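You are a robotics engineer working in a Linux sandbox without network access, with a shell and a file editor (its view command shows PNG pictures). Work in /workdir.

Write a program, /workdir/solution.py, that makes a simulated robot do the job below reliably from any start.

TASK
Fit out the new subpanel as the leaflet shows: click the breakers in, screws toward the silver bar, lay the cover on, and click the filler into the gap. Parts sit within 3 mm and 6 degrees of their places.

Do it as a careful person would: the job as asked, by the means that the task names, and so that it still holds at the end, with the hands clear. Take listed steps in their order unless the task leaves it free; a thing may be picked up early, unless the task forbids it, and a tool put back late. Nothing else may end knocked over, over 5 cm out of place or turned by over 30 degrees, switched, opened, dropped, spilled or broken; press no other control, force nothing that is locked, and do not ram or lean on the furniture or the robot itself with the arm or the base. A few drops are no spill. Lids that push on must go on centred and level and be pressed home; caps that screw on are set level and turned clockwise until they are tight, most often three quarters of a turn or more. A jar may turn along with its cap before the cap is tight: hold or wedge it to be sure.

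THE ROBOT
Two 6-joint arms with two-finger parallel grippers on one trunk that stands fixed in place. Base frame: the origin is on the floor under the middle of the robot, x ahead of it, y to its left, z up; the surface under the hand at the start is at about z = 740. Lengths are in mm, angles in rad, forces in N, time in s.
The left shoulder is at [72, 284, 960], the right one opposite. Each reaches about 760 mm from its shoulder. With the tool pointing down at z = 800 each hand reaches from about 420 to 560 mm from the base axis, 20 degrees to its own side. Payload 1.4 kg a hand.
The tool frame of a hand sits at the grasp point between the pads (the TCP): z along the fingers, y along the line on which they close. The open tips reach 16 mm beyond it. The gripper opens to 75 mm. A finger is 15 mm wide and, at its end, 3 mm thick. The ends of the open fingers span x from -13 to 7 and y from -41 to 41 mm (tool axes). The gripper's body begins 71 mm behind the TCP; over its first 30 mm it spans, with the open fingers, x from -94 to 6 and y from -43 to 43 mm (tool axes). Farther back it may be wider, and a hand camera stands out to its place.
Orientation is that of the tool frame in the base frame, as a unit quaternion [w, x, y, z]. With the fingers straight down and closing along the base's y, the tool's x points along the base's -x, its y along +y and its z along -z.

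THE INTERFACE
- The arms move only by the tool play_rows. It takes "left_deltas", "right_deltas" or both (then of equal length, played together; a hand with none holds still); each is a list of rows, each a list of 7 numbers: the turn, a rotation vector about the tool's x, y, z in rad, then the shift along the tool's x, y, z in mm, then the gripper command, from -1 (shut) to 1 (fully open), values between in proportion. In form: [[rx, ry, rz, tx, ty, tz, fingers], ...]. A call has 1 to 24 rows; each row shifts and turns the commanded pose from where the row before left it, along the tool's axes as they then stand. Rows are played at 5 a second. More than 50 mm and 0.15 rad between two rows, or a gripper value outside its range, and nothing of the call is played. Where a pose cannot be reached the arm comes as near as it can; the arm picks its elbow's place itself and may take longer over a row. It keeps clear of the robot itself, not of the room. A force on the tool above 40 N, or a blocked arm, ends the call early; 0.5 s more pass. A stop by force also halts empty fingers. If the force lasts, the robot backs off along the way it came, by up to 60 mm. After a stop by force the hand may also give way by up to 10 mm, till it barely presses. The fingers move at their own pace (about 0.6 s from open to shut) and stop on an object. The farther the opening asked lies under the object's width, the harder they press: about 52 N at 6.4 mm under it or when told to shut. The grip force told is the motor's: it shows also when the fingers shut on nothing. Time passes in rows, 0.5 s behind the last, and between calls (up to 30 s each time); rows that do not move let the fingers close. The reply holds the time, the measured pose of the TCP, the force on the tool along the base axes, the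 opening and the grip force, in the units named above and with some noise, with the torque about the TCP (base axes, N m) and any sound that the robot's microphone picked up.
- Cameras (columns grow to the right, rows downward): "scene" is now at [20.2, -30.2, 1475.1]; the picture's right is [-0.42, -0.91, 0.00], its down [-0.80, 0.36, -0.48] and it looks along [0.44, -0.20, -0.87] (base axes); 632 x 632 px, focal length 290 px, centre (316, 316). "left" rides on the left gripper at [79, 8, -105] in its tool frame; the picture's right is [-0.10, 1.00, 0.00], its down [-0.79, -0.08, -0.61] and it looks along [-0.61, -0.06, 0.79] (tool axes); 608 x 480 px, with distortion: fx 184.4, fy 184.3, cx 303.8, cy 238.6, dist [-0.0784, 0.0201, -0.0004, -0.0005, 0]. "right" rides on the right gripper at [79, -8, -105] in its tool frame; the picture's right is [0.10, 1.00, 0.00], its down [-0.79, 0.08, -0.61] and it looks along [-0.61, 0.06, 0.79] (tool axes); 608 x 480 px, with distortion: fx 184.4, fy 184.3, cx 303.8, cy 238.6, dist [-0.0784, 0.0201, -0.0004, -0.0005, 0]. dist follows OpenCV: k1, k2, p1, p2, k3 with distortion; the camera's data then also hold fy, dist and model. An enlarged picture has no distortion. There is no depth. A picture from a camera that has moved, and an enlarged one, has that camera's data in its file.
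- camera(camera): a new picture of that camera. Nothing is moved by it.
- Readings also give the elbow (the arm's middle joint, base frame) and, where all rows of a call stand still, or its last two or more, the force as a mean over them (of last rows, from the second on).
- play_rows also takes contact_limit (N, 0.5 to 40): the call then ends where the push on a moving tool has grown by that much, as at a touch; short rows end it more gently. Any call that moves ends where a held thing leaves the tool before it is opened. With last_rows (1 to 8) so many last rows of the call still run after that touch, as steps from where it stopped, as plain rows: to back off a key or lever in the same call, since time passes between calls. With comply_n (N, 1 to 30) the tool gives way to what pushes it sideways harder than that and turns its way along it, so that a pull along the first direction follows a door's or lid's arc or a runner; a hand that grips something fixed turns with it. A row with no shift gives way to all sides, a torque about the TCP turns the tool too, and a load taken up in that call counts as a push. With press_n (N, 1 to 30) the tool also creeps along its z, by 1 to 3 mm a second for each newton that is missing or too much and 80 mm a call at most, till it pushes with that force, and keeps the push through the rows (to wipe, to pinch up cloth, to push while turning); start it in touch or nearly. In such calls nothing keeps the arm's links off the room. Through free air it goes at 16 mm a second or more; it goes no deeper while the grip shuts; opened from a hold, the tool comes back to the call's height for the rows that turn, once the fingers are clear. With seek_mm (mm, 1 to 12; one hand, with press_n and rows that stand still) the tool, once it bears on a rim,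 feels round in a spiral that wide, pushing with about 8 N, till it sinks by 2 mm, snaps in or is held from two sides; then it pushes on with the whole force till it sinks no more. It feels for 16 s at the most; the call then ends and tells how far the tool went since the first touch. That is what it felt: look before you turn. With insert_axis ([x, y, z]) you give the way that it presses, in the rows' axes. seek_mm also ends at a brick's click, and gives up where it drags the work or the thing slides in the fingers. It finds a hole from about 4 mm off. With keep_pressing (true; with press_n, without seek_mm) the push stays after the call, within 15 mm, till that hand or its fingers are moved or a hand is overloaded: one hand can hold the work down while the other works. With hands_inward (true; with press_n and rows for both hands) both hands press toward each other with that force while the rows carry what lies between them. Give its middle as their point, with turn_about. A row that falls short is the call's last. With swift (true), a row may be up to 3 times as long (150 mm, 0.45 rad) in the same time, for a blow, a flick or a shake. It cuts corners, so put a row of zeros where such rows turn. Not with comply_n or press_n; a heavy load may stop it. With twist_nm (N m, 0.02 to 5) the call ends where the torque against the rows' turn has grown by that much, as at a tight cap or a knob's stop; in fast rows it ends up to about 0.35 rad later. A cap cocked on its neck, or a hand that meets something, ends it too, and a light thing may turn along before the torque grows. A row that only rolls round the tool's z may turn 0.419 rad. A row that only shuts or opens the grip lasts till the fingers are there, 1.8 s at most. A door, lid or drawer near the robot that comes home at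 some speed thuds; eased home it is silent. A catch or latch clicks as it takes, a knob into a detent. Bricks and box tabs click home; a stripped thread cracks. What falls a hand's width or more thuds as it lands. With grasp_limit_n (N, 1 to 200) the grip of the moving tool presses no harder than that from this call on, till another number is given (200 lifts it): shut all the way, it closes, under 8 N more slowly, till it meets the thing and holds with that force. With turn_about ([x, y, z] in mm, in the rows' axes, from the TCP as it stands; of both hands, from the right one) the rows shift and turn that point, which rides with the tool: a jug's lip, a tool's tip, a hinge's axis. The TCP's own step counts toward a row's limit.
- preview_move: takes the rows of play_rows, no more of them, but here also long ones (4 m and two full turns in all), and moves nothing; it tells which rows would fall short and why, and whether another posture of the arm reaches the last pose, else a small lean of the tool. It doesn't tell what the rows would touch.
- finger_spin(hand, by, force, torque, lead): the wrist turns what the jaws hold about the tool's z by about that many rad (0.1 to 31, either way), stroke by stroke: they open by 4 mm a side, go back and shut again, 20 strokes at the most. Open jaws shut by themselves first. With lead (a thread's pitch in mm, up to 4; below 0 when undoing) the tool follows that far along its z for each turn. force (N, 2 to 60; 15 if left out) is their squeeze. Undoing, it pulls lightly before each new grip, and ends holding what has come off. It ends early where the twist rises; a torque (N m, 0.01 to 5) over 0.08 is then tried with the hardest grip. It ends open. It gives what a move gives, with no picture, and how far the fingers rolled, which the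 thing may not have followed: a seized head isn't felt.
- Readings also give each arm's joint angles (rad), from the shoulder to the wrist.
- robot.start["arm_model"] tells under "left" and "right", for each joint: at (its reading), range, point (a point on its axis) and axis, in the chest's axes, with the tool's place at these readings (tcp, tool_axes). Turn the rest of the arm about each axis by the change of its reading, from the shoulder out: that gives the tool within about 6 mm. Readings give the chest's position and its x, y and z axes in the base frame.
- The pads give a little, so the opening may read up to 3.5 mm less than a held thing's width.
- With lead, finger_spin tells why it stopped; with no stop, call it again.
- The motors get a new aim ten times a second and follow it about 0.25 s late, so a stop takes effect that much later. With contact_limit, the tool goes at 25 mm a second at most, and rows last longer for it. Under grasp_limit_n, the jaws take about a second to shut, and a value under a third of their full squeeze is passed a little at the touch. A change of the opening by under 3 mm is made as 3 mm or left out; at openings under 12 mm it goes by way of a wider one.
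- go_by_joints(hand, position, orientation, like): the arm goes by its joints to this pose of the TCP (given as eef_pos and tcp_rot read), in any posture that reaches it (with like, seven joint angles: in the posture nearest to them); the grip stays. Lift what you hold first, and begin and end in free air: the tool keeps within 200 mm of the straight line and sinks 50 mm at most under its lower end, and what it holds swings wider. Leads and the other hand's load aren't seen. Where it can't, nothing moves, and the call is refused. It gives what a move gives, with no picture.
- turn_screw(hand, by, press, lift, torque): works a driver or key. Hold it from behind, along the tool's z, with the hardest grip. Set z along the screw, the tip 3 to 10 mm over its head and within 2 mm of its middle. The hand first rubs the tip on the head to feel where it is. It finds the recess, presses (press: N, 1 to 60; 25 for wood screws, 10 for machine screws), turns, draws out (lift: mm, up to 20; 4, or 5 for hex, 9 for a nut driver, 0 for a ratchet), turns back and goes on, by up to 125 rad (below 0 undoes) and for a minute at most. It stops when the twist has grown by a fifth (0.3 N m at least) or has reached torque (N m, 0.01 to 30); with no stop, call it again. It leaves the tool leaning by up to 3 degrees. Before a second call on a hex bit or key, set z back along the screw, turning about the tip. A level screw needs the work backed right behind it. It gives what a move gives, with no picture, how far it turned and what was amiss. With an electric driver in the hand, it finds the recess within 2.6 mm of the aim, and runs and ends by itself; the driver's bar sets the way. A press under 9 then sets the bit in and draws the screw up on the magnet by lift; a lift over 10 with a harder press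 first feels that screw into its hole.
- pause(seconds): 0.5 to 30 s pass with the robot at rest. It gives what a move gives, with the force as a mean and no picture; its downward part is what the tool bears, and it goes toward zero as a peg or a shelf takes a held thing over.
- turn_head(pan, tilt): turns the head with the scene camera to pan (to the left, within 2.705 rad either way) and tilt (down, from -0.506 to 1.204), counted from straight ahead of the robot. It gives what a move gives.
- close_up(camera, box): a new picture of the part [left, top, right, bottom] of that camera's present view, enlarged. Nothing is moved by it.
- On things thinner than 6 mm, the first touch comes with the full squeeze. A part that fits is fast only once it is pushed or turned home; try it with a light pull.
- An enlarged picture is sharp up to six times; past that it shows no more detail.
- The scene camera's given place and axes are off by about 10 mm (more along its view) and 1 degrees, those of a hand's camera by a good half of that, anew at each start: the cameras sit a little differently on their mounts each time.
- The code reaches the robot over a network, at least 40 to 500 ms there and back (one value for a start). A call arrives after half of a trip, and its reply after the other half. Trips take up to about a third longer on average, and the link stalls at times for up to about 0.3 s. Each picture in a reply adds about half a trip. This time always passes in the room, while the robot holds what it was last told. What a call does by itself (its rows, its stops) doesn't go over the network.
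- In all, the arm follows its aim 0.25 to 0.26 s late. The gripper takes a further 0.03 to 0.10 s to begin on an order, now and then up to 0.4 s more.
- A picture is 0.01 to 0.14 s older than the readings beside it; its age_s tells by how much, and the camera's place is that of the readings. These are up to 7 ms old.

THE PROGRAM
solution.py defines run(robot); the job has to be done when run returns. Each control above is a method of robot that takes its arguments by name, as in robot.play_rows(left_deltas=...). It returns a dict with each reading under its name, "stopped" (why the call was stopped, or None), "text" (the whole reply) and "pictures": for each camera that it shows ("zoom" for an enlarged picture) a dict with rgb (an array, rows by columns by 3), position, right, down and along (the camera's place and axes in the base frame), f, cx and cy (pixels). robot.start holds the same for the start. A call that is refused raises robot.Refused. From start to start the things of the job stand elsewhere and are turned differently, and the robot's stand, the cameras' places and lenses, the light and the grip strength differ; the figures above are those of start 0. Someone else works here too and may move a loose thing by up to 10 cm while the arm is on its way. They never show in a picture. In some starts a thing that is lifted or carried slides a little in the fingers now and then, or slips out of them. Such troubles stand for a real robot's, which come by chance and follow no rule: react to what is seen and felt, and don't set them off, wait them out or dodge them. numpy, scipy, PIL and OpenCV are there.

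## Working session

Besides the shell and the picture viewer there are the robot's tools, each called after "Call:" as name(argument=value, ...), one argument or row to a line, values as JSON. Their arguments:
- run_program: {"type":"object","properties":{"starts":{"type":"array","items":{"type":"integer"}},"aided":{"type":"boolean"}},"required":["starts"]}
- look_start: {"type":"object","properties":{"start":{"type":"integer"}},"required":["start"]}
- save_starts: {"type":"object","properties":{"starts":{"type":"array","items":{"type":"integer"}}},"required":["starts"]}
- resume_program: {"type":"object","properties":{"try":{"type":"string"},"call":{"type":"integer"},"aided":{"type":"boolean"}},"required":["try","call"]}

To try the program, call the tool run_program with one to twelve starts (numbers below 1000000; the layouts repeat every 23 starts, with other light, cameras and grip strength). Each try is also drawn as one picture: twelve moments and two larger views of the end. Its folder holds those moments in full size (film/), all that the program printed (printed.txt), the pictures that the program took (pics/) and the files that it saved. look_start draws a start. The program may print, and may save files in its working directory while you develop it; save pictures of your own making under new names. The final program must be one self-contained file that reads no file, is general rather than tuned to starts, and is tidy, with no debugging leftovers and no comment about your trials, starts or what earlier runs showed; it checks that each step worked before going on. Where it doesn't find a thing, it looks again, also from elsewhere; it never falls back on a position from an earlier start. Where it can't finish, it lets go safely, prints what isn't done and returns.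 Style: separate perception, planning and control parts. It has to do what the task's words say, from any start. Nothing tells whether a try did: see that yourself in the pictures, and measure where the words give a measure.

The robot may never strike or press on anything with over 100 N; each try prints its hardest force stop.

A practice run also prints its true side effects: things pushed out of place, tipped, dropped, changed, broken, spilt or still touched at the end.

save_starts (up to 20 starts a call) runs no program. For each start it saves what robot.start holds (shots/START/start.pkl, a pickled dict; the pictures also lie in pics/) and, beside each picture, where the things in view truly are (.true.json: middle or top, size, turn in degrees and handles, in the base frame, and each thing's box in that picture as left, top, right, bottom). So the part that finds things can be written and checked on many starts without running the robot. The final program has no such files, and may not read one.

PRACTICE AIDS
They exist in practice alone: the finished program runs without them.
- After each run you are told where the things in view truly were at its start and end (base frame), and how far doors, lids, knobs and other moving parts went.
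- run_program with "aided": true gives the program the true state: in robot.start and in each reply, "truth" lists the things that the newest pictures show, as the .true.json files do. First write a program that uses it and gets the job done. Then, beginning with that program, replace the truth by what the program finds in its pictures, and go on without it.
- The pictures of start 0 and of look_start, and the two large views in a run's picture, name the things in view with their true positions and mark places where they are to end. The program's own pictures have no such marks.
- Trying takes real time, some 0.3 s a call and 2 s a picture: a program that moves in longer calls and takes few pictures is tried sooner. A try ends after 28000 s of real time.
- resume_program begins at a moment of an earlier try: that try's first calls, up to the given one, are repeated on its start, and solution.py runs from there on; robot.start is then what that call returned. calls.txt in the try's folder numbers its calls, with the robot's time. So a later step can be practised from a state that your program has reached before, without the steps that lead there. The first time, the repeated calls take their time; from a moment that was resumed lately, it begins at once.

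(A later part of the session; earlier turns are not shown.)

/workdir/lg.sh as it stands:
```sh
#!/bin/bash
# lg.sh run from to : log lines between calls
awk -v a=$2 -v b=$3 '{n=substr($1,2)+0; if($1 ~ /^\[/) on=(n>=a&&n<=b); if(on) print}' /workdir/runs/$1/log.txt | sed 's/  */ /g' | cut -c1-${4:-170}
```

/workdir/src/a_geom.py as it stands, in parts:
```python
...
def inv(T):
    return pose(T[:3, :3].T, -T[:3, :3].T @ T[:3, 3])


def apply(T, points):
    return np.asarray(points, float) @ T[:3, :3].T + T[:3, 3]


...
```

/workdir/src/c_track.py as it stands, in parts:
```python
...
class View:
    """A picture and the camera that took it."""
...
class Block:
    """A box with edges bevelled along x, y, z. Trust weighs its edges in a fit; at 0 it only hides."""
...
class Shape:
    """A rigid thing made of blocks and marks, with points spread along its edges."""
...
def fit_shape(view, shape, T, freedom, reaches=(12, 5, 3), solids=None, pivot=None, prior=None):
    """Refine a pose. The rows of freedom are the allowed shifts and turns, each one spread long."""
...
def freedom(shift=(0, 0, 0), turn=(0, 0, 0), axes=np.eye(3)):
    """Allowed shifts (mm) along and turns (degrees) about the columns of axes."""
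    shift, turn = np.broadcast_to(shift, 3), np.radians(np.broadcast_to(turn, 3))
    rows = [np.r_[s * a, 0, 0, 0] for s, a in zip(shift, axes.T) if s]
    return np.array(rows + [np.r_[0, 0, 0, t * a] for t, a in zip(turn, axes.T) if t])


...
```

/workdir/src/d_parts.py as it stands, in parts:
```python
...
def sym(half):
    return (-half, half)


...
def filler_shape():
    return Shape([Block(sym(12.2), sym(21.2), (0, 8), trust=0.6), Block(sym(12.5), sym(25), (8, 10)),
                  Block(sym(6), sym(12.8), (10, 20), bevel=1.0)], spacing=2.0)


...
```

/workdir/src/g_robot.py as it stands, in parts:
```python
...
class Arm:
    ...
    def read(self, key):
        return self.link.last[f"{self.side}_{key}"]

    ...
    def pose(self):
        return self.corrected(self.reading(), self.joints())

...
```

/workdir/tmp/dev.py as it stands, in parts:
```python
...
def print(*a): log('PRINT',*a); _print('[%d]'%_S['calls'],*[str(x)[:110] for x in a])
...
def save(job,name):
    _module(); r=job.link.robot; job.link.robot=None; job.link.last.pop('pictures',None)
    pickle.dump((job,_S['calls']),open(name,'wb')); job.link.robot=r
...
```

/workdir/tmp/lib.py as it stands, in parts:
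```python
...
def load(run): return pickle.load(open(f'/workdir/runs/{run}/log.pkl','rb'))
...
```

View /workdir/runs/025_start3/film.png

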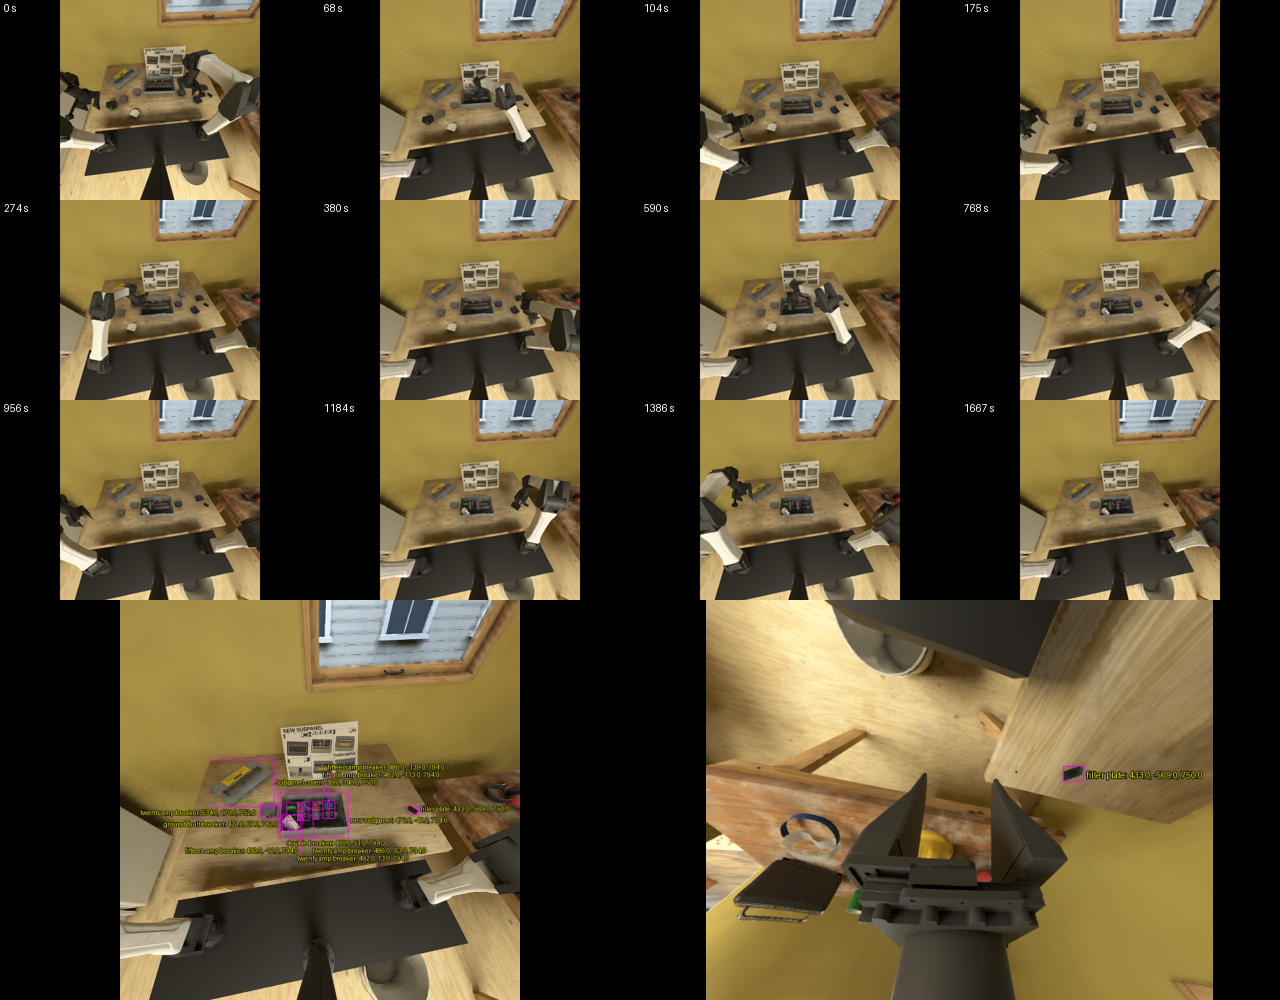

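```bash
cd /workdir; ./lg.sh 025_start3 945 970 150 | grep -v "look head [^t]"; echo; ./lg.sh 025_start1 728 736 190; echo;  ./lg.sh 025_start5 36 40 150;  ./lg.sh 025_start5 366 376 190; echo; ./lg.sh 025_start5 530 550 150 | grep -v "look head"; echo; ./lg.sh 025_start0 925 951 150| grep -v "bear"
```

```text
[949 1372] look left twenty #139 sc 0.39 least 0.31 merit 0.39 moved [ 0.6 -4.4 0.2] 0.2deg sure 0.34 T:[-26. 0.] tilt90 FAILED
[949 1372] PRINT Setback: the twenty is not where it was
[961 1380] look_near [560.2 178.8 752.6]
[965 1389] look left twenty #140 sc 0.55 least 0.50 merit 0.55 moved [ 0.3 -0.1 -1.2] 0.2deg sure 0.07 col t3.0 f4.2 g2.9 d4.6 T:[-24. -1.] tilt90 
[965 1389] survey [('lea', [848, -143]), ('pan', [476, -46]), ('cov', [798, 348]), ('fil', [438, -568]), ('gro', [785, -318]), ('twe', [558, 180])]
[965 1389] pick left twenty H/256 [558.1 179.6 752.6]
[968 1395] look left twenty #141 sc 0.38 least 0.30 merit 0.37 moved [ 3.3 -2.7 0.3] 0.1deg sure 0.07 T:[-24. -1.] tilt90 FAILED
[968 1395] PRINT Setback: the twenty is not where it was

[729 915] look right twenty #128 sc 0.62 least 0.56 merit 0.62 moved [0.8 1.6 1. ] 0.6deg sure 0.99 col t0.1 f6.3 g5.1 d7.1 
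[732 918] ! right stopped in row 3 (right hand): the force on the tool passed its limit at 46 N (the readings are from after the stop); the commanded pose is now the measured one [] [2.3, 1.
[733 920] opening 68 -> 68.0 [1.2, 0.9, 2.5]
[734 922] PRINT Setback: the right arm was held up

[39 85] opening 0 -> 51.3 [2.2, 2.6, 1.4]
[40 87] ! right stopped in row 4 (right hand): the held thing left the tool; the commanded pose is now the measured one [] [0.6, 0.9, -2.0] 41.5
[40 87] PRINT Setback: the twenty slipped out of the fingers
[366 589] look right twenty #61 sc 0.56 least 0.53 merit 0.56 moved [ 0.1 -0.4 -0.4] 0.1deg sure 1.06 col t0.0 f1.9 g1.7 d2.0 
[372 597] opening 0 -> 51.7 [-0.4, 0.1, 0.0]
[373 599] ! right stopped in row 4 (right hand): the held thing left the tool; the commanded pose is now the measured one [] [-2.1, 0.6, -0.8] 0.0
[373 599] PRINT Setback: the twenty slipped out of the fingers
[374 601] ! left stopped in row 1 (right hand): the held thing left the tool; the commanded pose is now the measured one [] [0.2, 0.6, -0.7] 58.5
[374 601] PRINT Setback: the left arm was held up

[532 854] look left ground fault #88 sc 0.39 least 0.19 merit 0.38 moved [-1.7 -0.8 -0.1] 0.7deg sure 0.22 T:[ -7. -22.] tilt90 FAILED
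[533 856] opening 58 -> 58.5 [0.3, 1.1, 1.5]
[534 858] PRINT Setback: the ground fault is not where it was
[547 873] look_near [316.7 48.2 752.6]

[925 1212] inhand #154 sc 0.56 least 0.47 merit 0.55 moved [-0.9 0.4 -1.5] 1.4deg off nominal [-1.8 -0.3 -0.7] [-0.1 1.3 0.3] 
[925 1212] set_down left [360. 40.5 750.6] up
[929 1219] inhand #155 sc 0.64 least 0.54 merit 0.63 moved [0.3 0.3 1.5] 0.8deg off nominal [-1.1 -0.7 0.6] [ 0.2 1.1 -0.4] 
[935 1225] feel left -0.6 [-2.6, 2.2, 11.3]
[937 1228] opening 64 -> 64.0 [-0.7, 1.7, 0.9]
[939 1230] look left cover #156 sc 0.69 least 0.68 merit 0.68 moved [ 0.9 0.9 -0.6] 0.5deg 
[939 1230] pick right cover N+0/150 [362.2 39.1 750.6]
[946 1245] look right cover #157 sc 0.75 least 0.69 merit 0.74 moved [-1.4 3.6 -1.2] 0.6deg 
[949 1248] look right cover #158 sc 0.08 least 0.05 merit 0.07 moved [-0.4 -2.2 0.9] 0.4deg T:[-59. 38.] tilt0 FAILED
[950 1249] opening 64 -> 64.8 [-1.3, -1.5, 1.5]
[951 1251] PRINT Setback: the cover is not where it was
```

```bash
cd /workdir; ./lg.sh 025_start5 950 1455 150 | grep -v "look head [^cf]\|bear\|feel\|look head fif\|opening" | cut -c1-135
```

```text
[953 1518] lowered [-1.4 0.1 0.9] [ 0.1 0.2 -0.1] F [-3.0, 0.2, 2.5]
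[957 1522] ! right None ['heard: snap'] [2.4, 1.3, 14.3] 41.5
[959 1524] pressed 8 [-3.6 0.2 0.2] [-0.2 0.5 0.2] F [2.9, 0.2, -0.1]
[961 1529] STEP lay_cover real 1030
[961 1529] push right cover [778.4 149.9 750.6] -> [769.4 217.6 750.6] at [167.4 -37.6 7.6]
[966 1538] look right cover #161 sc 0.58 least 0.49 merit 0.57 moved [-5.1 2.8 1.5] 0.3deg 
[969 1541] look right cover #162 sc 0.52 least 0.41 merit 0.50 moved [-1.7 2. -0.6] 0.2deg 
[984 1561] look right cover #163 sc 0.36 least 0.29 merit 0.35 moved [-13.9 7.1 1.1] 5.9deg T:[20. -3.] tilt0 FAILED
[984 1561] PRINT Setback: the cover is not where it was
[996 1574] look head cover #163 sc 0.66 least 0.64 merit 0.64 moved [22.2 1.8 0.3] 6.7deg 
[996 1574] look head filler #163 sc 0.70 least 0.61 merit 0.70 moved [-0.1 0.1 -0. ] 0.1deg 
[996 1574] survey [('lea', [853, -306]), ('pan', [451, -225]), ('cov', [787, 222]), ('fil', [723, -610])]
[996 1574] push left cover [787.5 222.1 750.7] -> [760.5 160.6 750.7] at [-170.5 -45.7 8.7]
[999 1589] look left cover #164 sc 0.60 least 0.56 merit 0.59 moved [-7.5 -2.8 -3.9] 0.4deg 
[1001 1591] look left cover #165 sc 0.62 least 0.52 merit 0.61 moved [-0.9 -1.7 0.3] 0.3deg 
[1018 1612] look left cover #166 sc 0.65 least 0.51 merit 0.64 moved [13.1 -3.3 0.2] 3.3deg 
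[1018 1612] pushed to [768.8 155.1 750.7] -92
[1018 1612] push right cover [768.8 155.1 750.7] -> [757.1 220.6 750.7] at [167.3 -37.8 7.6]
[1023 1633] look right cover #167 sc 0.56 least 0.47 merit 0.56 moved [ 3.8 1. -0.3] 0.4deg 
[1025 1635] look right cover #168 sc 0.53 least 0.40 merit 0.53 moved [-0.6 0.5 0. ] 0.2deg 
[1042 1657] look right cover #169 sc 0.54 least 0.48 merit 0.53 moved [17.4 3.9 2.7] 6.9deg 
[1042 1657] pushed to [776.1 225.6 750.7] -98
[1042 1657] push left cover [776.1 225.6 750.7] -> [748.9 157.4 750.7] at [-170.6 -23.5 8.7]
[1048 1678] look left cover #170 sc 0.62 least 0.57 merit 0.61 moved [-1.1 -5.2 -2.2] 0.3deg 
[1050 1679] look left cover #171 sc 0.62 least 0.56 merit 0.62 moved [-0.2 0.5 0.2] 0.2deg 
[1066 1700] look left cover #172 sc 0.66 least 0.50 merit 0.66 moved [14.7 -3. -0. ] 3.6deg 
[1066 1700] pushed to [762. 150.9 750.7] -92
[1066 1700] push right cover [762. 150.9 750.7] -> [748.2 219.8 750.7] at [167.2 -26.9 7.6]
[1072 1722] look right cover #173 sc 0.60 least 0.51 merit 0.60 moved [ 1.6 2.4 -0.7] 0.2deg 
[1074 1724] look right cover #174 sc 0.54 least 0.41 merit 0.53 moved [-1. 1.2 -1.2] 0.2deg 
[1092 1747] look right cover #175 sc 0.33 least 0.24 merit 0.32 moved [-14.2 5. 2.3] 6.6deg T:[24. -2.] tilt0 FAILED
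[1092 1747] PRINT Setback: the cover is not where it was
[1103 1759] look head cover #175 sc 0.66 least 0.65 merit 0.64 moved [23.1 3.4 0.2] 7.2deg 
[1103 1759] look head filler #175 sc 0.70 least 0.61 merit 0.70 moved [-0.1 0. -0. ] 0.1deg 
[1103 1759] survey [('lea', [852, -305]), ('pan', [450, -225]), ('cov', [772, 226]), ('fil', [723, -609])]
[1103 1759] push left cover [771.8 225.9 750.7] -> [745.9 154.2 750.7] at [-170.6 -12.3 8.7]
[1107 1776] look left cover #176 sc 0.66 least 0.60 merit 0.65 moved [-5.2 -0.8 -1.6] 0.2deg 
[1109 1778] look left cover #177 sc 0.62 least 0.58 merit 0.61 moved [-0.8 -0.1 0.3] 0.2deg 
[1124 1797] look left cover #178 sc 0.72 least 0.61 merit 0.72 moved [13.4 0.4 0.1] 4.1deg 
[1124 1797] pushed to [755.1 153.9 750.6] -90
[1124 1797] push right cover [755.1 153.9 750.6] -> [740.3 221.9 750.6] at [167.1 -27. 7.6]
[1129 1819] look right cover #179 sc 0.61 least 0.51 merit 0.61 moved [ 1.9 1.2 -0.5] 0.3deg 
[1131 1821] look right cover #180 sc 0.52 least 0.40 merit 0.52 moved [ 0.2 -0.8 0.2] 0.2deg 
[1148 1842] look right cover #181 sc 0.53 least 0.47 merit 0.52 moved [16.3 3. 1.6] 7.4deg 
[1148 1842] pushed to [757.5 225.6 750.6] -95
[1148 1842] push left cover [757.5 225.6 750.6] -> [730.4 150.1 750.6] at [-170.6 0.2 8.7]
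[1153 1863] look left cover #182 sc 0.66 least 0.61 merit 0.66 moved [-0.5 -1.3 -1.6] 0.3deg 
[1155 1865] look left cover #183 sc 0.64 least 0.59 merit 0.64 moved [-0.1 -1. 0.1] 0.2deg 
[1171 1886] look left cover #184 sc 0.78 least 0.69 merit 0.77 moved [14.5 -0.4 0. ] 4.1deg 
[1171 1886] pushed to [743.8 148.3 750.6] -91
[1171 1886] push left cover [743.8 148.3 750.6] -> [715.7 218. 750.6] at [-111.7 29.6 13.2]
[1175 1897] look left cover #185 sc 0.55 least 0.51 merit 0.55 moved [ 2.3 -1.9 -2.1] 0.5deg 
[1177 1899] look left cover #186 sc 0.50 least 0.44 merit 0.49 moved [ 0.1 -0.1 0.9] 0.2deg 
[1195 1923] look left cover #187 sc 0.58 least 0.51 merit 0.58 moved [ 3.4 -1.3 0.2] 3.3deg 
[1195 1923] pushed to [720.4 214.7 750.6] -83
[1195 1923] push left cover [720.4 214.7 750.6] -> [632.6 229.3 750.6] at [-23.6 12.2 13.3]
[1199 1933] look left cover #188 sc 0.70 least 0.68 merit 0.70 moved [-1.1 -0.2 -0.8] 0.3deg 
[1201 1935] look left cover #189 sc 0.68 least 0.64 merit 0.67 moved [-0.3 0.3 -0.3] 0.0deg 
[1221 1960] look left cover #190 sc 0.57 least 0.40 merit 0.56 moved [14.1 2.2 -0.6] 3.0deg T:[ 9. -15.] tilt0 
[1221 1960] pushed to [645. 231.9 750.6] -77
[1221 1960] push left cover [645. 231.9 750.6] -> [557.3 211.5 750.6] at [ 5.6 117.9 8.9]
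[1224 1966] look left cover #191 sc 0.71 least 0.69 merit 0.69 moved [ 0.9 -10.5 -1.4] 0.2deg 
[1226 1967] look left cover #192 sc 0.71 least 0.67 merit 0.71 moved [ 0.1 -0.9 0.4] 0.1deg 
[1244 1990] look left cover #193 sc 0.34 least 0.17 merit 0.28 moved [-48.3 -14.9 -1.8] 2.5deg T:[71. 9.] tilt0 FAILED
[1244 1990] PRINT Setback: the cover is not where it was
[1256 2004] look head cover #193 sc 0.35 least 0.21 merit 0.29 moved [54.2 11.9 -0.5] 1.0deg FAILED
[1256 2004] look head filler #193 sc 0.70 least 0.61 merit 0.70 moved [ 0.1 -0. -0. ] 0.3deg 
[1256 2004] look head cover #193 sc 0.69 least 0.65 merit 0.68 moved [-0.4 -0.2 -0.4] 0.3deg 
[1256 2004] survey [('lea', [852, -305]), ('pan', [449, -225]), ('cov', [625, 218]), ('fil', [723, -608])]
[1256 2004] push left cover [624.6 218.5 750.6] -> [535.2 226.2 750.6] at [ 49.5 117.3 8.9]
[1259 2022] look left cover #194 sc 0.63 least 0.59 merit 0.63 moved [-3. -0. -1.5] 0.3deg 
[1261 2025] look left cover #195 sc 0.64 least 0.61 merit 0.64 moved [-0.2 -0.5 -0.2] 0.1deg 
[1280 2049] look left cover #196 sc 0.33 least 0.25 merit 0.33 moved [0.5 6.2 1.8] 1.0deg T:[ 76. -12.] tilt0 FAILED
[1280 2049] PRINT Setback: the cover is not where it was
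[1292 2062] look head cover #196 sc 0.68 least 0.64 merit 0.58 moved [70.5 -6.1 -0.4] 1.1deg 
[1292 2062] look head filler #196 sc 0.71 least 0.61 merit 0.71 moved [-0. -0. -0.] 0.2deg 
[1292 2062] survey [('lea', [851, -304]), ('pan', [448, -225]), ('cov', [602, 221]), ('fil', [723, -607])]
[1292 2062] pick left cover N-33/261 [601.7 220.5 750.7]
[1296 2075] look left cover #197 sc 0.73 least 0.63 merit 0.72 moved [ 1.7 -2.4 -0.8] 0.5deg 
[1299 2078] look left cover #198 sc 0.67 least 0.61 merit 0.67 moved [-0.3 -0.1 0.1] 0.1deg 
[1308 2088] inhand #199 sc 0.69 least 0.62 merit 0.68 moved [ 0.5 -0.7 -2.1] 0.6deg off nominal [ 0.3 0.3 -2.2] [-0.1 0.6 -0. ] 
[1308 2088] set_down left [315. 93.1 750.6] up
[1310 2099] path end error 12.9 mm 2.8 deg left [526. 124.5 939.6] [372.3 78.1 903.1] [377.1 67.5 908.7] 12 [0.64, 0.62, 1.27, 1.18, 1.
[1314 2106] inhand #200 sc 0.69 least 0.59 merit 0.67 moved [ 0.5 1.8 -4.3] 0.5deg off nominal [ 1. 0.2 -6.8] [-0.2 1.1 -0.2] 
[1327 2122] look left cover #201 sc 0.71 least 0.57 merit 0.71 moved [-2.9 -0.2 0.1] 0.5deg 
[1327 2122] pick right cover N+0/150 [313.2 94.2 750.6]
[1334 2140] look right cover #202 sc 0.70 least 0.63 merit 0.70 moved [-0.8 1.4 0.3] 0.9deg 
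[1337 2143] look right cover #203 sc 0.62 least 0.58 merit 0.62 moved [-0.5 1.9 0.5] 0.3deg 
[1346 2154] inhand #204 sc 0.63 least 0.62 merit 0.63 moved [ 0.2 0.3 -0.3] 0.4deg off nominal [ 0.4 0.2 -0.3] [ 0.1 -0.3 -0.3] 
[1346 2154] install right cover N+0/150
[1350 2163] look right panel #205 sc 0.70 least 0.69 merit 0.70 moved [-3.1 0.9 0.5] 0.5deg 
[1351 2163] inhand #206 sc 0.59 least 0.56 merit 0.59 moved [-0.4 0.3 0.4] 0.5deg off nominal [-0.2 0. 0.1] [0.2 0.1 0. ] 
[1358 2172] look right panel #207 sc 0.68 least 0.65 merit 0.67 moved [ 1. -0.3 -0.3] 0.2deg 
[1358 2172] inhand #208 sc 0.63 least 0.60 merit 0.63 moved [-0.1 0.1 0.2] 0.2deg off nominal [-0.3 -0.1 0.3] [0.2 0.2 0.1] 
[1358 2172] rel [-1. -0.3 36.9] [-0. -0.3 -0.1]
[1364 2179] look right panel #209 sc 0.72 least 0.71 merit 0.72 moved [-0.3 -0. -0.5] 0.3deg 
[1364 2179] inhand #210 sc 0.68 least 0.66 merit 0.68 moved [ 0. 0.1 -0.3] 0.2deg off nominal [-0.2 -0.2 0. ] [0.1 0. 0.1] 
[1364 2179] rel [ 0.4 -0.3 17.3] [-0.1 0.2 -0. ]
[1375 2192] lowered [ 0.1 0.6 -1.8] [ 0.1 -0.2 -0. ] F [5.5, 2.6, 9.0]
[1378 2198] STEP fit_filler real 1413
[1378 2198] push right filler [ 722.5 -607.6 750. ] -> [ 702.8 -626.6 750. ] at [24.3 7.8 8.7]
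[1382 2206] look right filler #211 sc 0.47 least 0.40 merit 0.46 moved [-2.1 3.6 -1.4] 0.7deg 
[1384 2208] look right filler #212 sc 0.48 least 0.43 merit 0.48 moved [-0.4 -0.9 -0.1] 0.6deg 
[1397 2224] look right filler #213 sc 0.52 least 0.48 merit 0.52 moved [-1.5 -5.9 0.4] 7.5deg 
[1397 2224] pushed to [ 700.3 -629.2 750. ] 64
[1397 2224] push right filler [ 700.3 -629.2 750. ] -> [ 704.1 -599.5 750. ] at [-22.7 -4.7 8.7]
[1399 2227] look right filler #214 sc 0.54 least 0.48 merit 0.53 moved [ 0.8 4.6 -0.9] 0.3deg 
[1401 2229] look right filler #215 sc 0.39 least 0.34 merit 0.38 moved [1.1 0.4 0.1] 0.3deg FAILED
[1401 2229] PRINT Setback: the filler is not where it was
[1412 2239] look_near [ 701.2 -625.4 750. ]
[1415 2251] look_near (650, -150)
[1418 2269] look_near (650, 150)
[1424 2288] look_near (650, -450)
[1429 2303] look_near (650, 450)
[1436 2321] look_near (370, -150)
[1441 2338] look_near (370, 150)
[1446 2353] look_near (370, -450)
[1451 2367] look_near (370, 450)
[1455 2380] survey [('lea', [851, -303]), ('pan', [449, -226])]
[1455 2380] PRINT Setback: the next part is not to be seen
```

```bash
cd /workdir; ./lg.sh 025_start5 505 532 130 | grep -v "bear"; ./lg.sh 025_start1 722 729 130; python - <<'E'
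from PIL import Image
fs=['025_start3/n139','025_start3/n140','025_start5/n087','025_start5/n088','025_start1/n128','025_start5/n212','025_start5/n215','025_start5/n175','025_start5/n196']
W,H=500,395
M=Image.new('RGB',(3*W,3*H))
for k,f in enumerate(fs): M.paste(Image.open(f'runs/{f}.jpg').resize((W,H)),(k%3*W,k//3*H))
M.save('tmp/a.png')
E
```

```text
[510 817] opening 0 -> 51.3 [0.6, 0.2, 0.0]
[512 818] inhand #84 sc 0.51 least 0.45 merit 0.50 moved [-0.1 2.4 -1.3] 0.5deg off nominal [-2.4 -0.1 -1.3] [-0.1 0. -0.5] 
[512 818] set_down left [315. 48.1 752.6] lie
[515 830] inhand #85 sc 0.46 least 0.42 merit 0.46 moved [ 0.1 0. -0. ] 0.3deg off nominal [-2.3 -0.1 -1.3] [ 0.1 -0.2 -0.5] 
[521 837] feel left -0.8 [5.2, -5.5, 11.9]
[523 840] opening 68 -> 68.3 [1.7, -1.3, -0.2]
[525 842] look left ground fault #86 sc 0.58 least 0.53 merit 0.58 moved [-0. -0.3 0.8] 0.5deg sure 0.25 col t4.8 f5.2 g0.5 d5.6 T
[525 842] pick left ground fault N-45/171 [315.6 46.7 752.6]
[528 850] look left ground fault #87 sc 0.50 least 0.47 merit 0.50 moved [ 1.1 2.7 -0.8] 0.7deg sure 0.22 col t4.1 f4.9 g1.0 d5.3 
[532 854] look left ground fault #88 sc 0.39 least 0.19 merit 0.38 moved [-1.7 -0.8 -0.1] 0.7deg sure 0.22 T:[ -7. -22.] tilt90 FA
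[722 902] bear -1.0 [7.0, 2.0, -0.3] [0.12, 0.01, -0.11] [ 0.3 1.7 -0.1] [ 0.8 -0.5 -0.1]
[722 902] pressed 6 [ 0.3 1.7 -0.1] [ 0.8 -0.5 -0.1] F [7.0, 2.0, -0.3]
[723 904] opening 58 -> 58.0 [3.2, 1.2, -0.7]
[724 906] STEP fit_breaker3 real 641
[724 906] pick right twenty H/254 [ 314.8 -286.6 752.6]
[726 912] look right twenty #127 sc 0.58 least 0.50 merit 0.57 moved [-0.1 -4.4 -0.8] 1.4deg sure 0.65 col t0.1 f6.5 g4.9 d7.4 
[729 915] look right twenty #128 sc 0.62 least 0.56 merit 0.62 moved [0.8 1.6 1. ] 0.6deg sure 0.99 col t0.1 f6.3 g5.1 d7.1 
```

View /workdir/tmp/a.png

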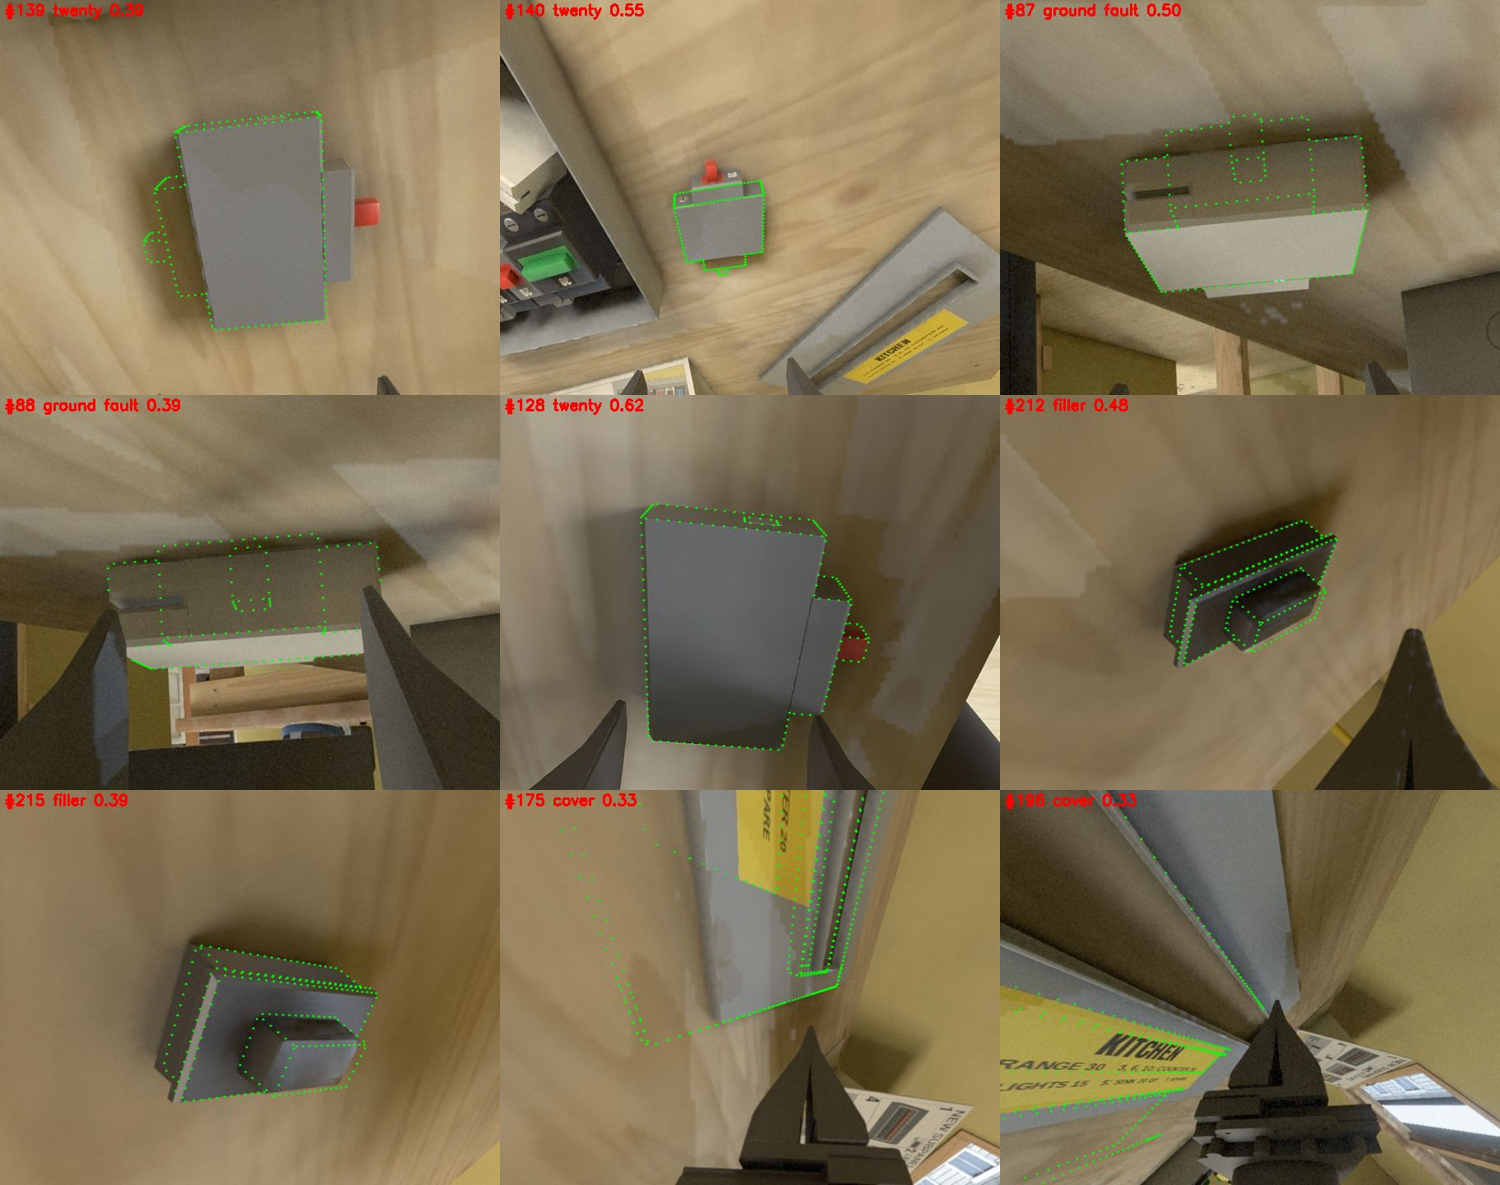

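```bash
cd /workdir; cat tmp/lib.py; grep -h -A12 "STEP fit_filler" runs/025_start0/log.txt runs/025_start1/log.txt | grep "opening\|pick" | cut -c1-100; python - <<'E'
import pickle,glob,cv2,numpy as np
import sys; sys.path.insert(0,'tmp')
from lib import *
out=[]
fs=[f for f in sorted(glob.glob('runs/025_start*/v*.pkl')) if 'filler' in pickle.load(open(f,'rb'))['tag']]
print(len(fs))
for f in fs:
    d=pickle.load(open(f,'rb')); im=cv2.imdecode(d['jpg'],1)
    loc=apply(inv(d['cam'])@d['T'],filler_shape().corners); px=loc[:,:2]/loc[:,2:]*d['f']+d['centre']
    c=(px.min(0)+px.max(0))/2; r=np.ptp(px,axis=0).max()*.58
    M=np.array([[185/r,0,185-c[0]*185/r],[0,185/r,185-c[1]*185/r]])
    o=cv2.warpAffine(im,M,(370,370),flags=cv2.INTER_CUBIC); o=(255*(o/255.)**.5).astype(np.uint8)
    cv2.putText(o,f[-16:-4]+' %.2f'%d['score'],(3,14),0,.5,(255,0,0),1); out.append((r,o))
out=[o[:,:,::-1] for r,o in sorted(out,key=lambda x:-x[0])[:12]]
cv2.imwrite('tmp/a.png',np.vstack([np.hstack(out[k:k+4]) for k in (0,4,8)]))
E
```

```text
for _f in ('a_geom','b_kin','c_track','d_parts','e_hand','e2_colour','f_belief','h_eyes','k_survey','i_plan','j_route','l_push','m_site','g_robot','n_skills','o_job'): exec(open(f'/workdir/src/{_f}.py').read())
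import pickle,json,time,sys,glob
from PIL import Image
np.set_printoptions(precision=2,suppress=True,linewidth=200)
def quat_R(q): return Rotation.from_quat([q[1],q[2],q[3],q[0]]).as_matrix()
def load(run): return pickle.load(open(f'/workdir/runs/{run}/log.pkl','rb'))
def tile(ims,out,cols=3,scale=1):
    H=max(i.shape[0] for i in ims);W=max(i.shape[1] for i in ims);rows=(len(ims)+cols-1)//cols
    M=np.zeros((H*rows,W*min(cols,len(ims)),3),np.uint8)
    for k,i in enumerate(ims): M[(k//cols)*H:(k//cols)*H+i.shape[0],(k%cols)*W:(k%cols)*W+i.shape[1]]=i
    if scale!=1: M=cv2.resize(M,None,fx=scale,fy=scale,interpolation=cv2.INTER_AREA)
    Image.fromarray(M).save(out)
def gam(im,g=.6): return (255*(im/255.)**g).astype(np.uint8)
def draw(view,shape,T,im=None,col=(0,255,0),solids=None,scale=1,g=.7):
    if im is None: im=cv2.resize(gam(view.rgb,g),None,fx=scale,fy=scale,interpolation=cv2.INTER_CUBIC)
    e=Edges(view,shape,T,3,solids)
    for p in e.pixels: cv2.circle(im,tuple(np.round(((p+.5)*scale-.5)*16).astype(int)),10,col,-1,cv2.LINE_AA,4)
    return im
def truth_pose(t): return pose(rot_z(t['yaw']),[t['centre'][0],t['centre'][1],740])
def calibrate(view,mount,opening):
    v=view; v.T=mount; sh=finger_outline(opening); em=EdgeMaps(v,3)
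    c=em.best_shifts(sh,[pose(None,mount[:3,2]*d) for d in range(-15,16,3)],70)
    f=max((fit_shape(v,sh,T,freedom(5,.5),(8,4,3),pivot=mount[:3,3],prior=np.eye(4)) for s,T in c[:3]),key=lambda f:f.score)
    return inv(f.T)@mount,f.score
[1034 1354]   pick right filler N+45/80 [ 467.9 -781.4  750. ]
[1047 1370]     opening 0 -> 10.8 [-2.8, 4.4, 2.5]
[1077 1349]   pick right filler N+45/80 [ 568.8 -350.3  750. ]
[1089 1367]     opening 0 -> 10.7 [-1.2, 0.6, 1.5]
25
```

View /workdir/tmp/a.png

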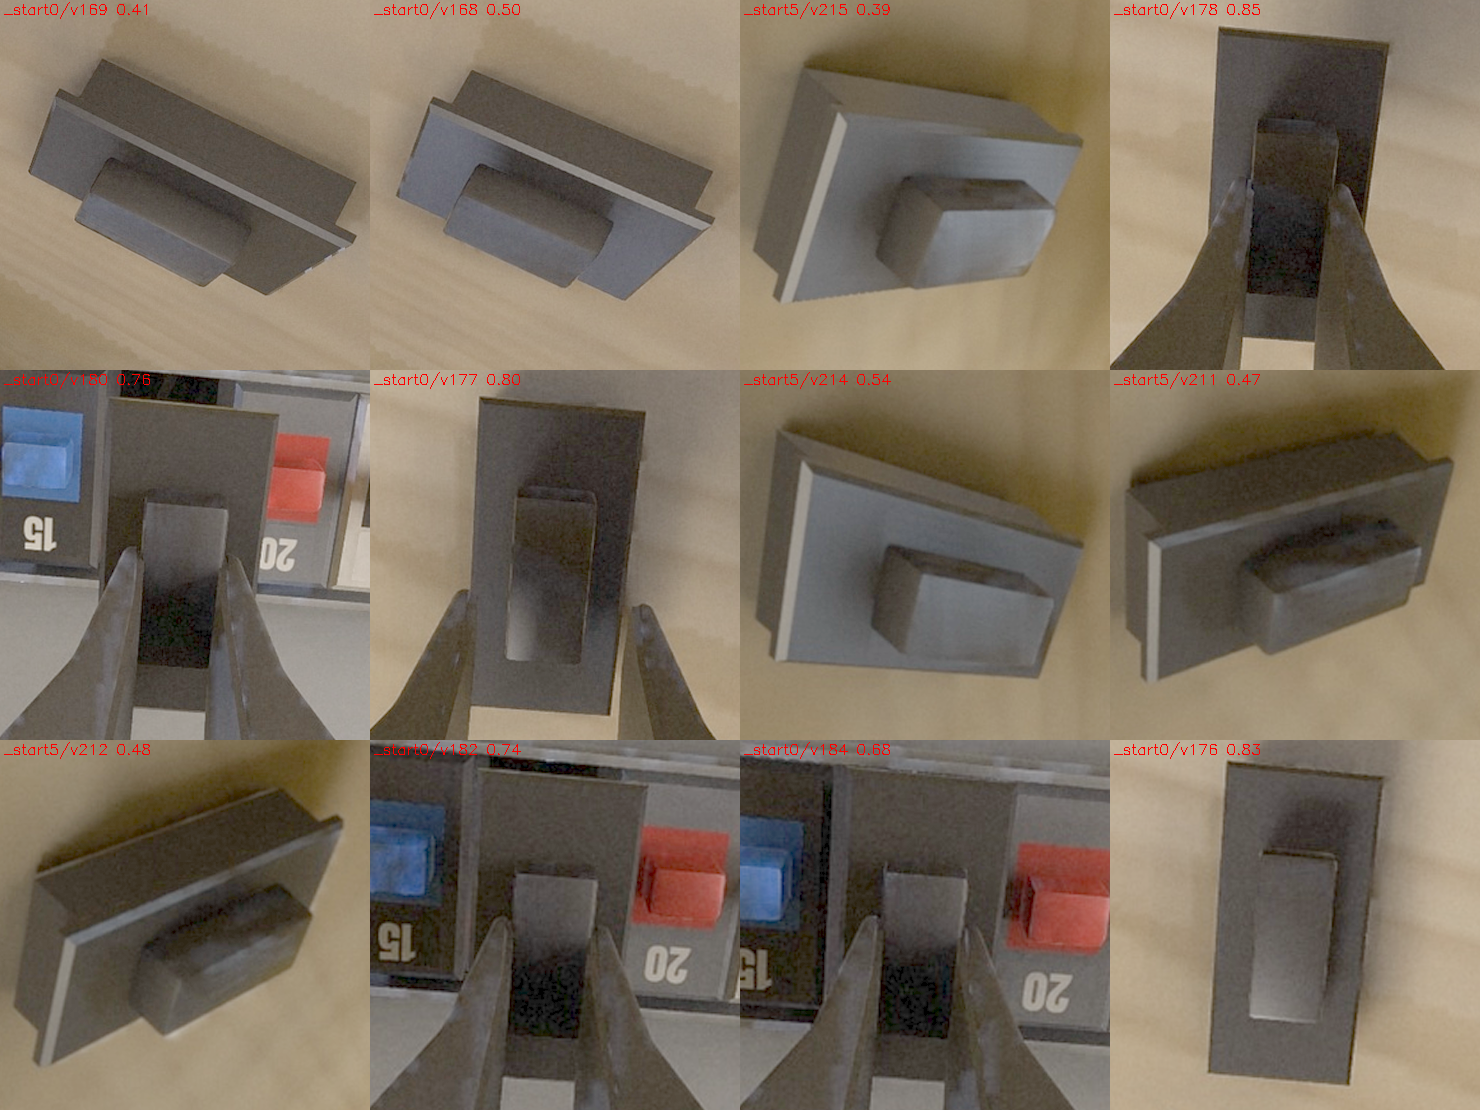

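```bash
cd /workdir; cat > tmp/fil.py <<'E'
import sys; sys.path.insert(0,'tmp')
from lib import *
D=[d for d in (pickle.load(open(f,'rb')) for f in sorted(glob.glob('runs/025_start*/v*.pkl'))) if 'filler' in d['tag']]
def mkview(d):
    im=cv2.imdecode(d['jpg'],1); c=d['cam']
    return View(dict(rgb=im,f=d['f'][0],fy=d['f'][1],cx=d['centre'][0]+.5,cy=d['centre'][1]+.5,right=c[:3,0],down=c[:3,1],along=c[:3,2],position=c[:3,3]))
for d in D: d['v']=mkview(d)
def shape(p,tr=(.6,1,1)):
    return Shape([Block(sym(p[0]),sym(p[1]),(0,p[2]),trust=tr[0]),Block(sym(p[3]),sym(25),(p[2],p[4]),trust=tr[1]),Block(sym(p[5]),sym(p[6]),(p[4],p[7]),bevel=p[8],trust=tr[2])],spacing=2.)
def score(p,keep=False,tr=(.6,1,1)):
    s=shape(p,tr); r=[]
    for d in D:
        f=fit_shape(d['v'],s,d['T'],freedom(3,1.0 if 'hand' not in d['tag'] else 2),(6,3,3),d['solids'],prior=d['T']); r.append(f.score)
        if keep: d['T']=f.T
    return np.array(r)
p=np.array([12.2,21.2,8,12.5,10,6,12.8,20,1.]); best=score(p).mean(); print(best)
for step in (.8,.5,.3,.2):
    for k in range(len(p)):
        for s in (step,-step):
            while True:
                q=p.copy(); q[k]+=s
                if q[8]<0 or q[4]-q[2]<.5: break
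                v=score(q).mean()
                if v>best+.001: best,p=v,q
                else: break
    score(p,True); best=score(p).mean(); print(p,best,flush=True)
print(score(p)); print(score(p,tr=(.6,1,.4)))
E
time python tmp/fil.py
```

```text
0.6238312748600828
[12.2 21.2  8.8 12.5 10.   6.  12.8 18.4  0.2] 0.6706370549918803
[12.7 21.2  8.8 12.5 10.5  6.  12.8 18.4  0.2] 0.6946369633366658
[12.4 20.9  8.8 12.5 10.5  6.  12.8 18.4  0.2] 0.7019159368821871
[12.4 20.9  8.8 12.3 10.5  6.  12.8 18.4  0.2] 0.7077914795044307
[0.75 0.64 0.76 0.78 0.73 0.74 0.68 0.75 0.88 0.84 0.82 0.78 0.7  0.69 0.77 0.67 0.6  0.58 0.6  0.68 0.63 0.67 0.69 0.64 0.6 ]
[0.77 0.72 0.81 0.8  0.74 0.71 0.72 0.77 0.92 0.88 0.86 0.8  0.7  0.68 0.8  0.7  0.58 0.59 0.61 0.71 0.66 0.71 0.72 0.69 0.62]
real	0m29.048s
user	0m28.962s
sys	0m0.111s
```

```bash
cd /workdir; python - <<'E'
import json
print([(t['size'],t['foot_top_z']) for t in json.load(open('shots/1/pics/000_scene.true.json'))['things'] if 'filler' in t['name']])
s=open('tmp/fil.py').read()
s=s[:s.index('p=np.array')].replace("(0,p[2]),trust=tr[0])","(p[9],p[2]),bevel=(p[10],p[10],0),trust=tr[0])")
s+='''
for d in D: d['T']=d['T']@pose(None,[0,0,-1.2])
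for p in ([12.4,20.9,10,12.3,11.7,6,12.8,19.6,.2,1.2,0],[12.4,20.9,10,12.3,11.7,6,12.8,19.6,.2,0,0],[12.4,20.9,10,12.3,11.7,6,12.8,19.6,.2,0,1.2],[12.4,20.9,10,12.4,12,6,12.8,20,.4,0,1.2],[12.2,21,10,12.4,11.7,6,12.8,19.7,.3,0,1.0]):
    score(p,True); print(p,score(p,tr=(.6,1,.5)).mean())
'''
exec(s)
E
```

```text
[([25.0, 50.0, 20.0], [740.0, 760.0])]
[12.4, 20.9, 10, 12.3, 11.7, 6, 12.8, 19.6, 0.2, 1.2, 0] 0.7220224074477432
[12.4, 20.9, 10, 12.3, 11.7, 6, 12.8, 19.6, 0.2, 0, 0] 0.7207319698241114
[12.4, 20.9, 10, 12.3, 11.7, 6, 12.8, 19.6, 0.2, 0, 1.2] 0.7289666947540765
[12.4, 20.9, 10, 12.4, 12, 6, 12.8, 20, 0.4, 0, 1.2] 0.7159227700458096
[12.2, 21, 10, 12.4, 11.7, 6, 12.8, 19.7, 0.3, 0, 1.0] 0.7248465478291892
```

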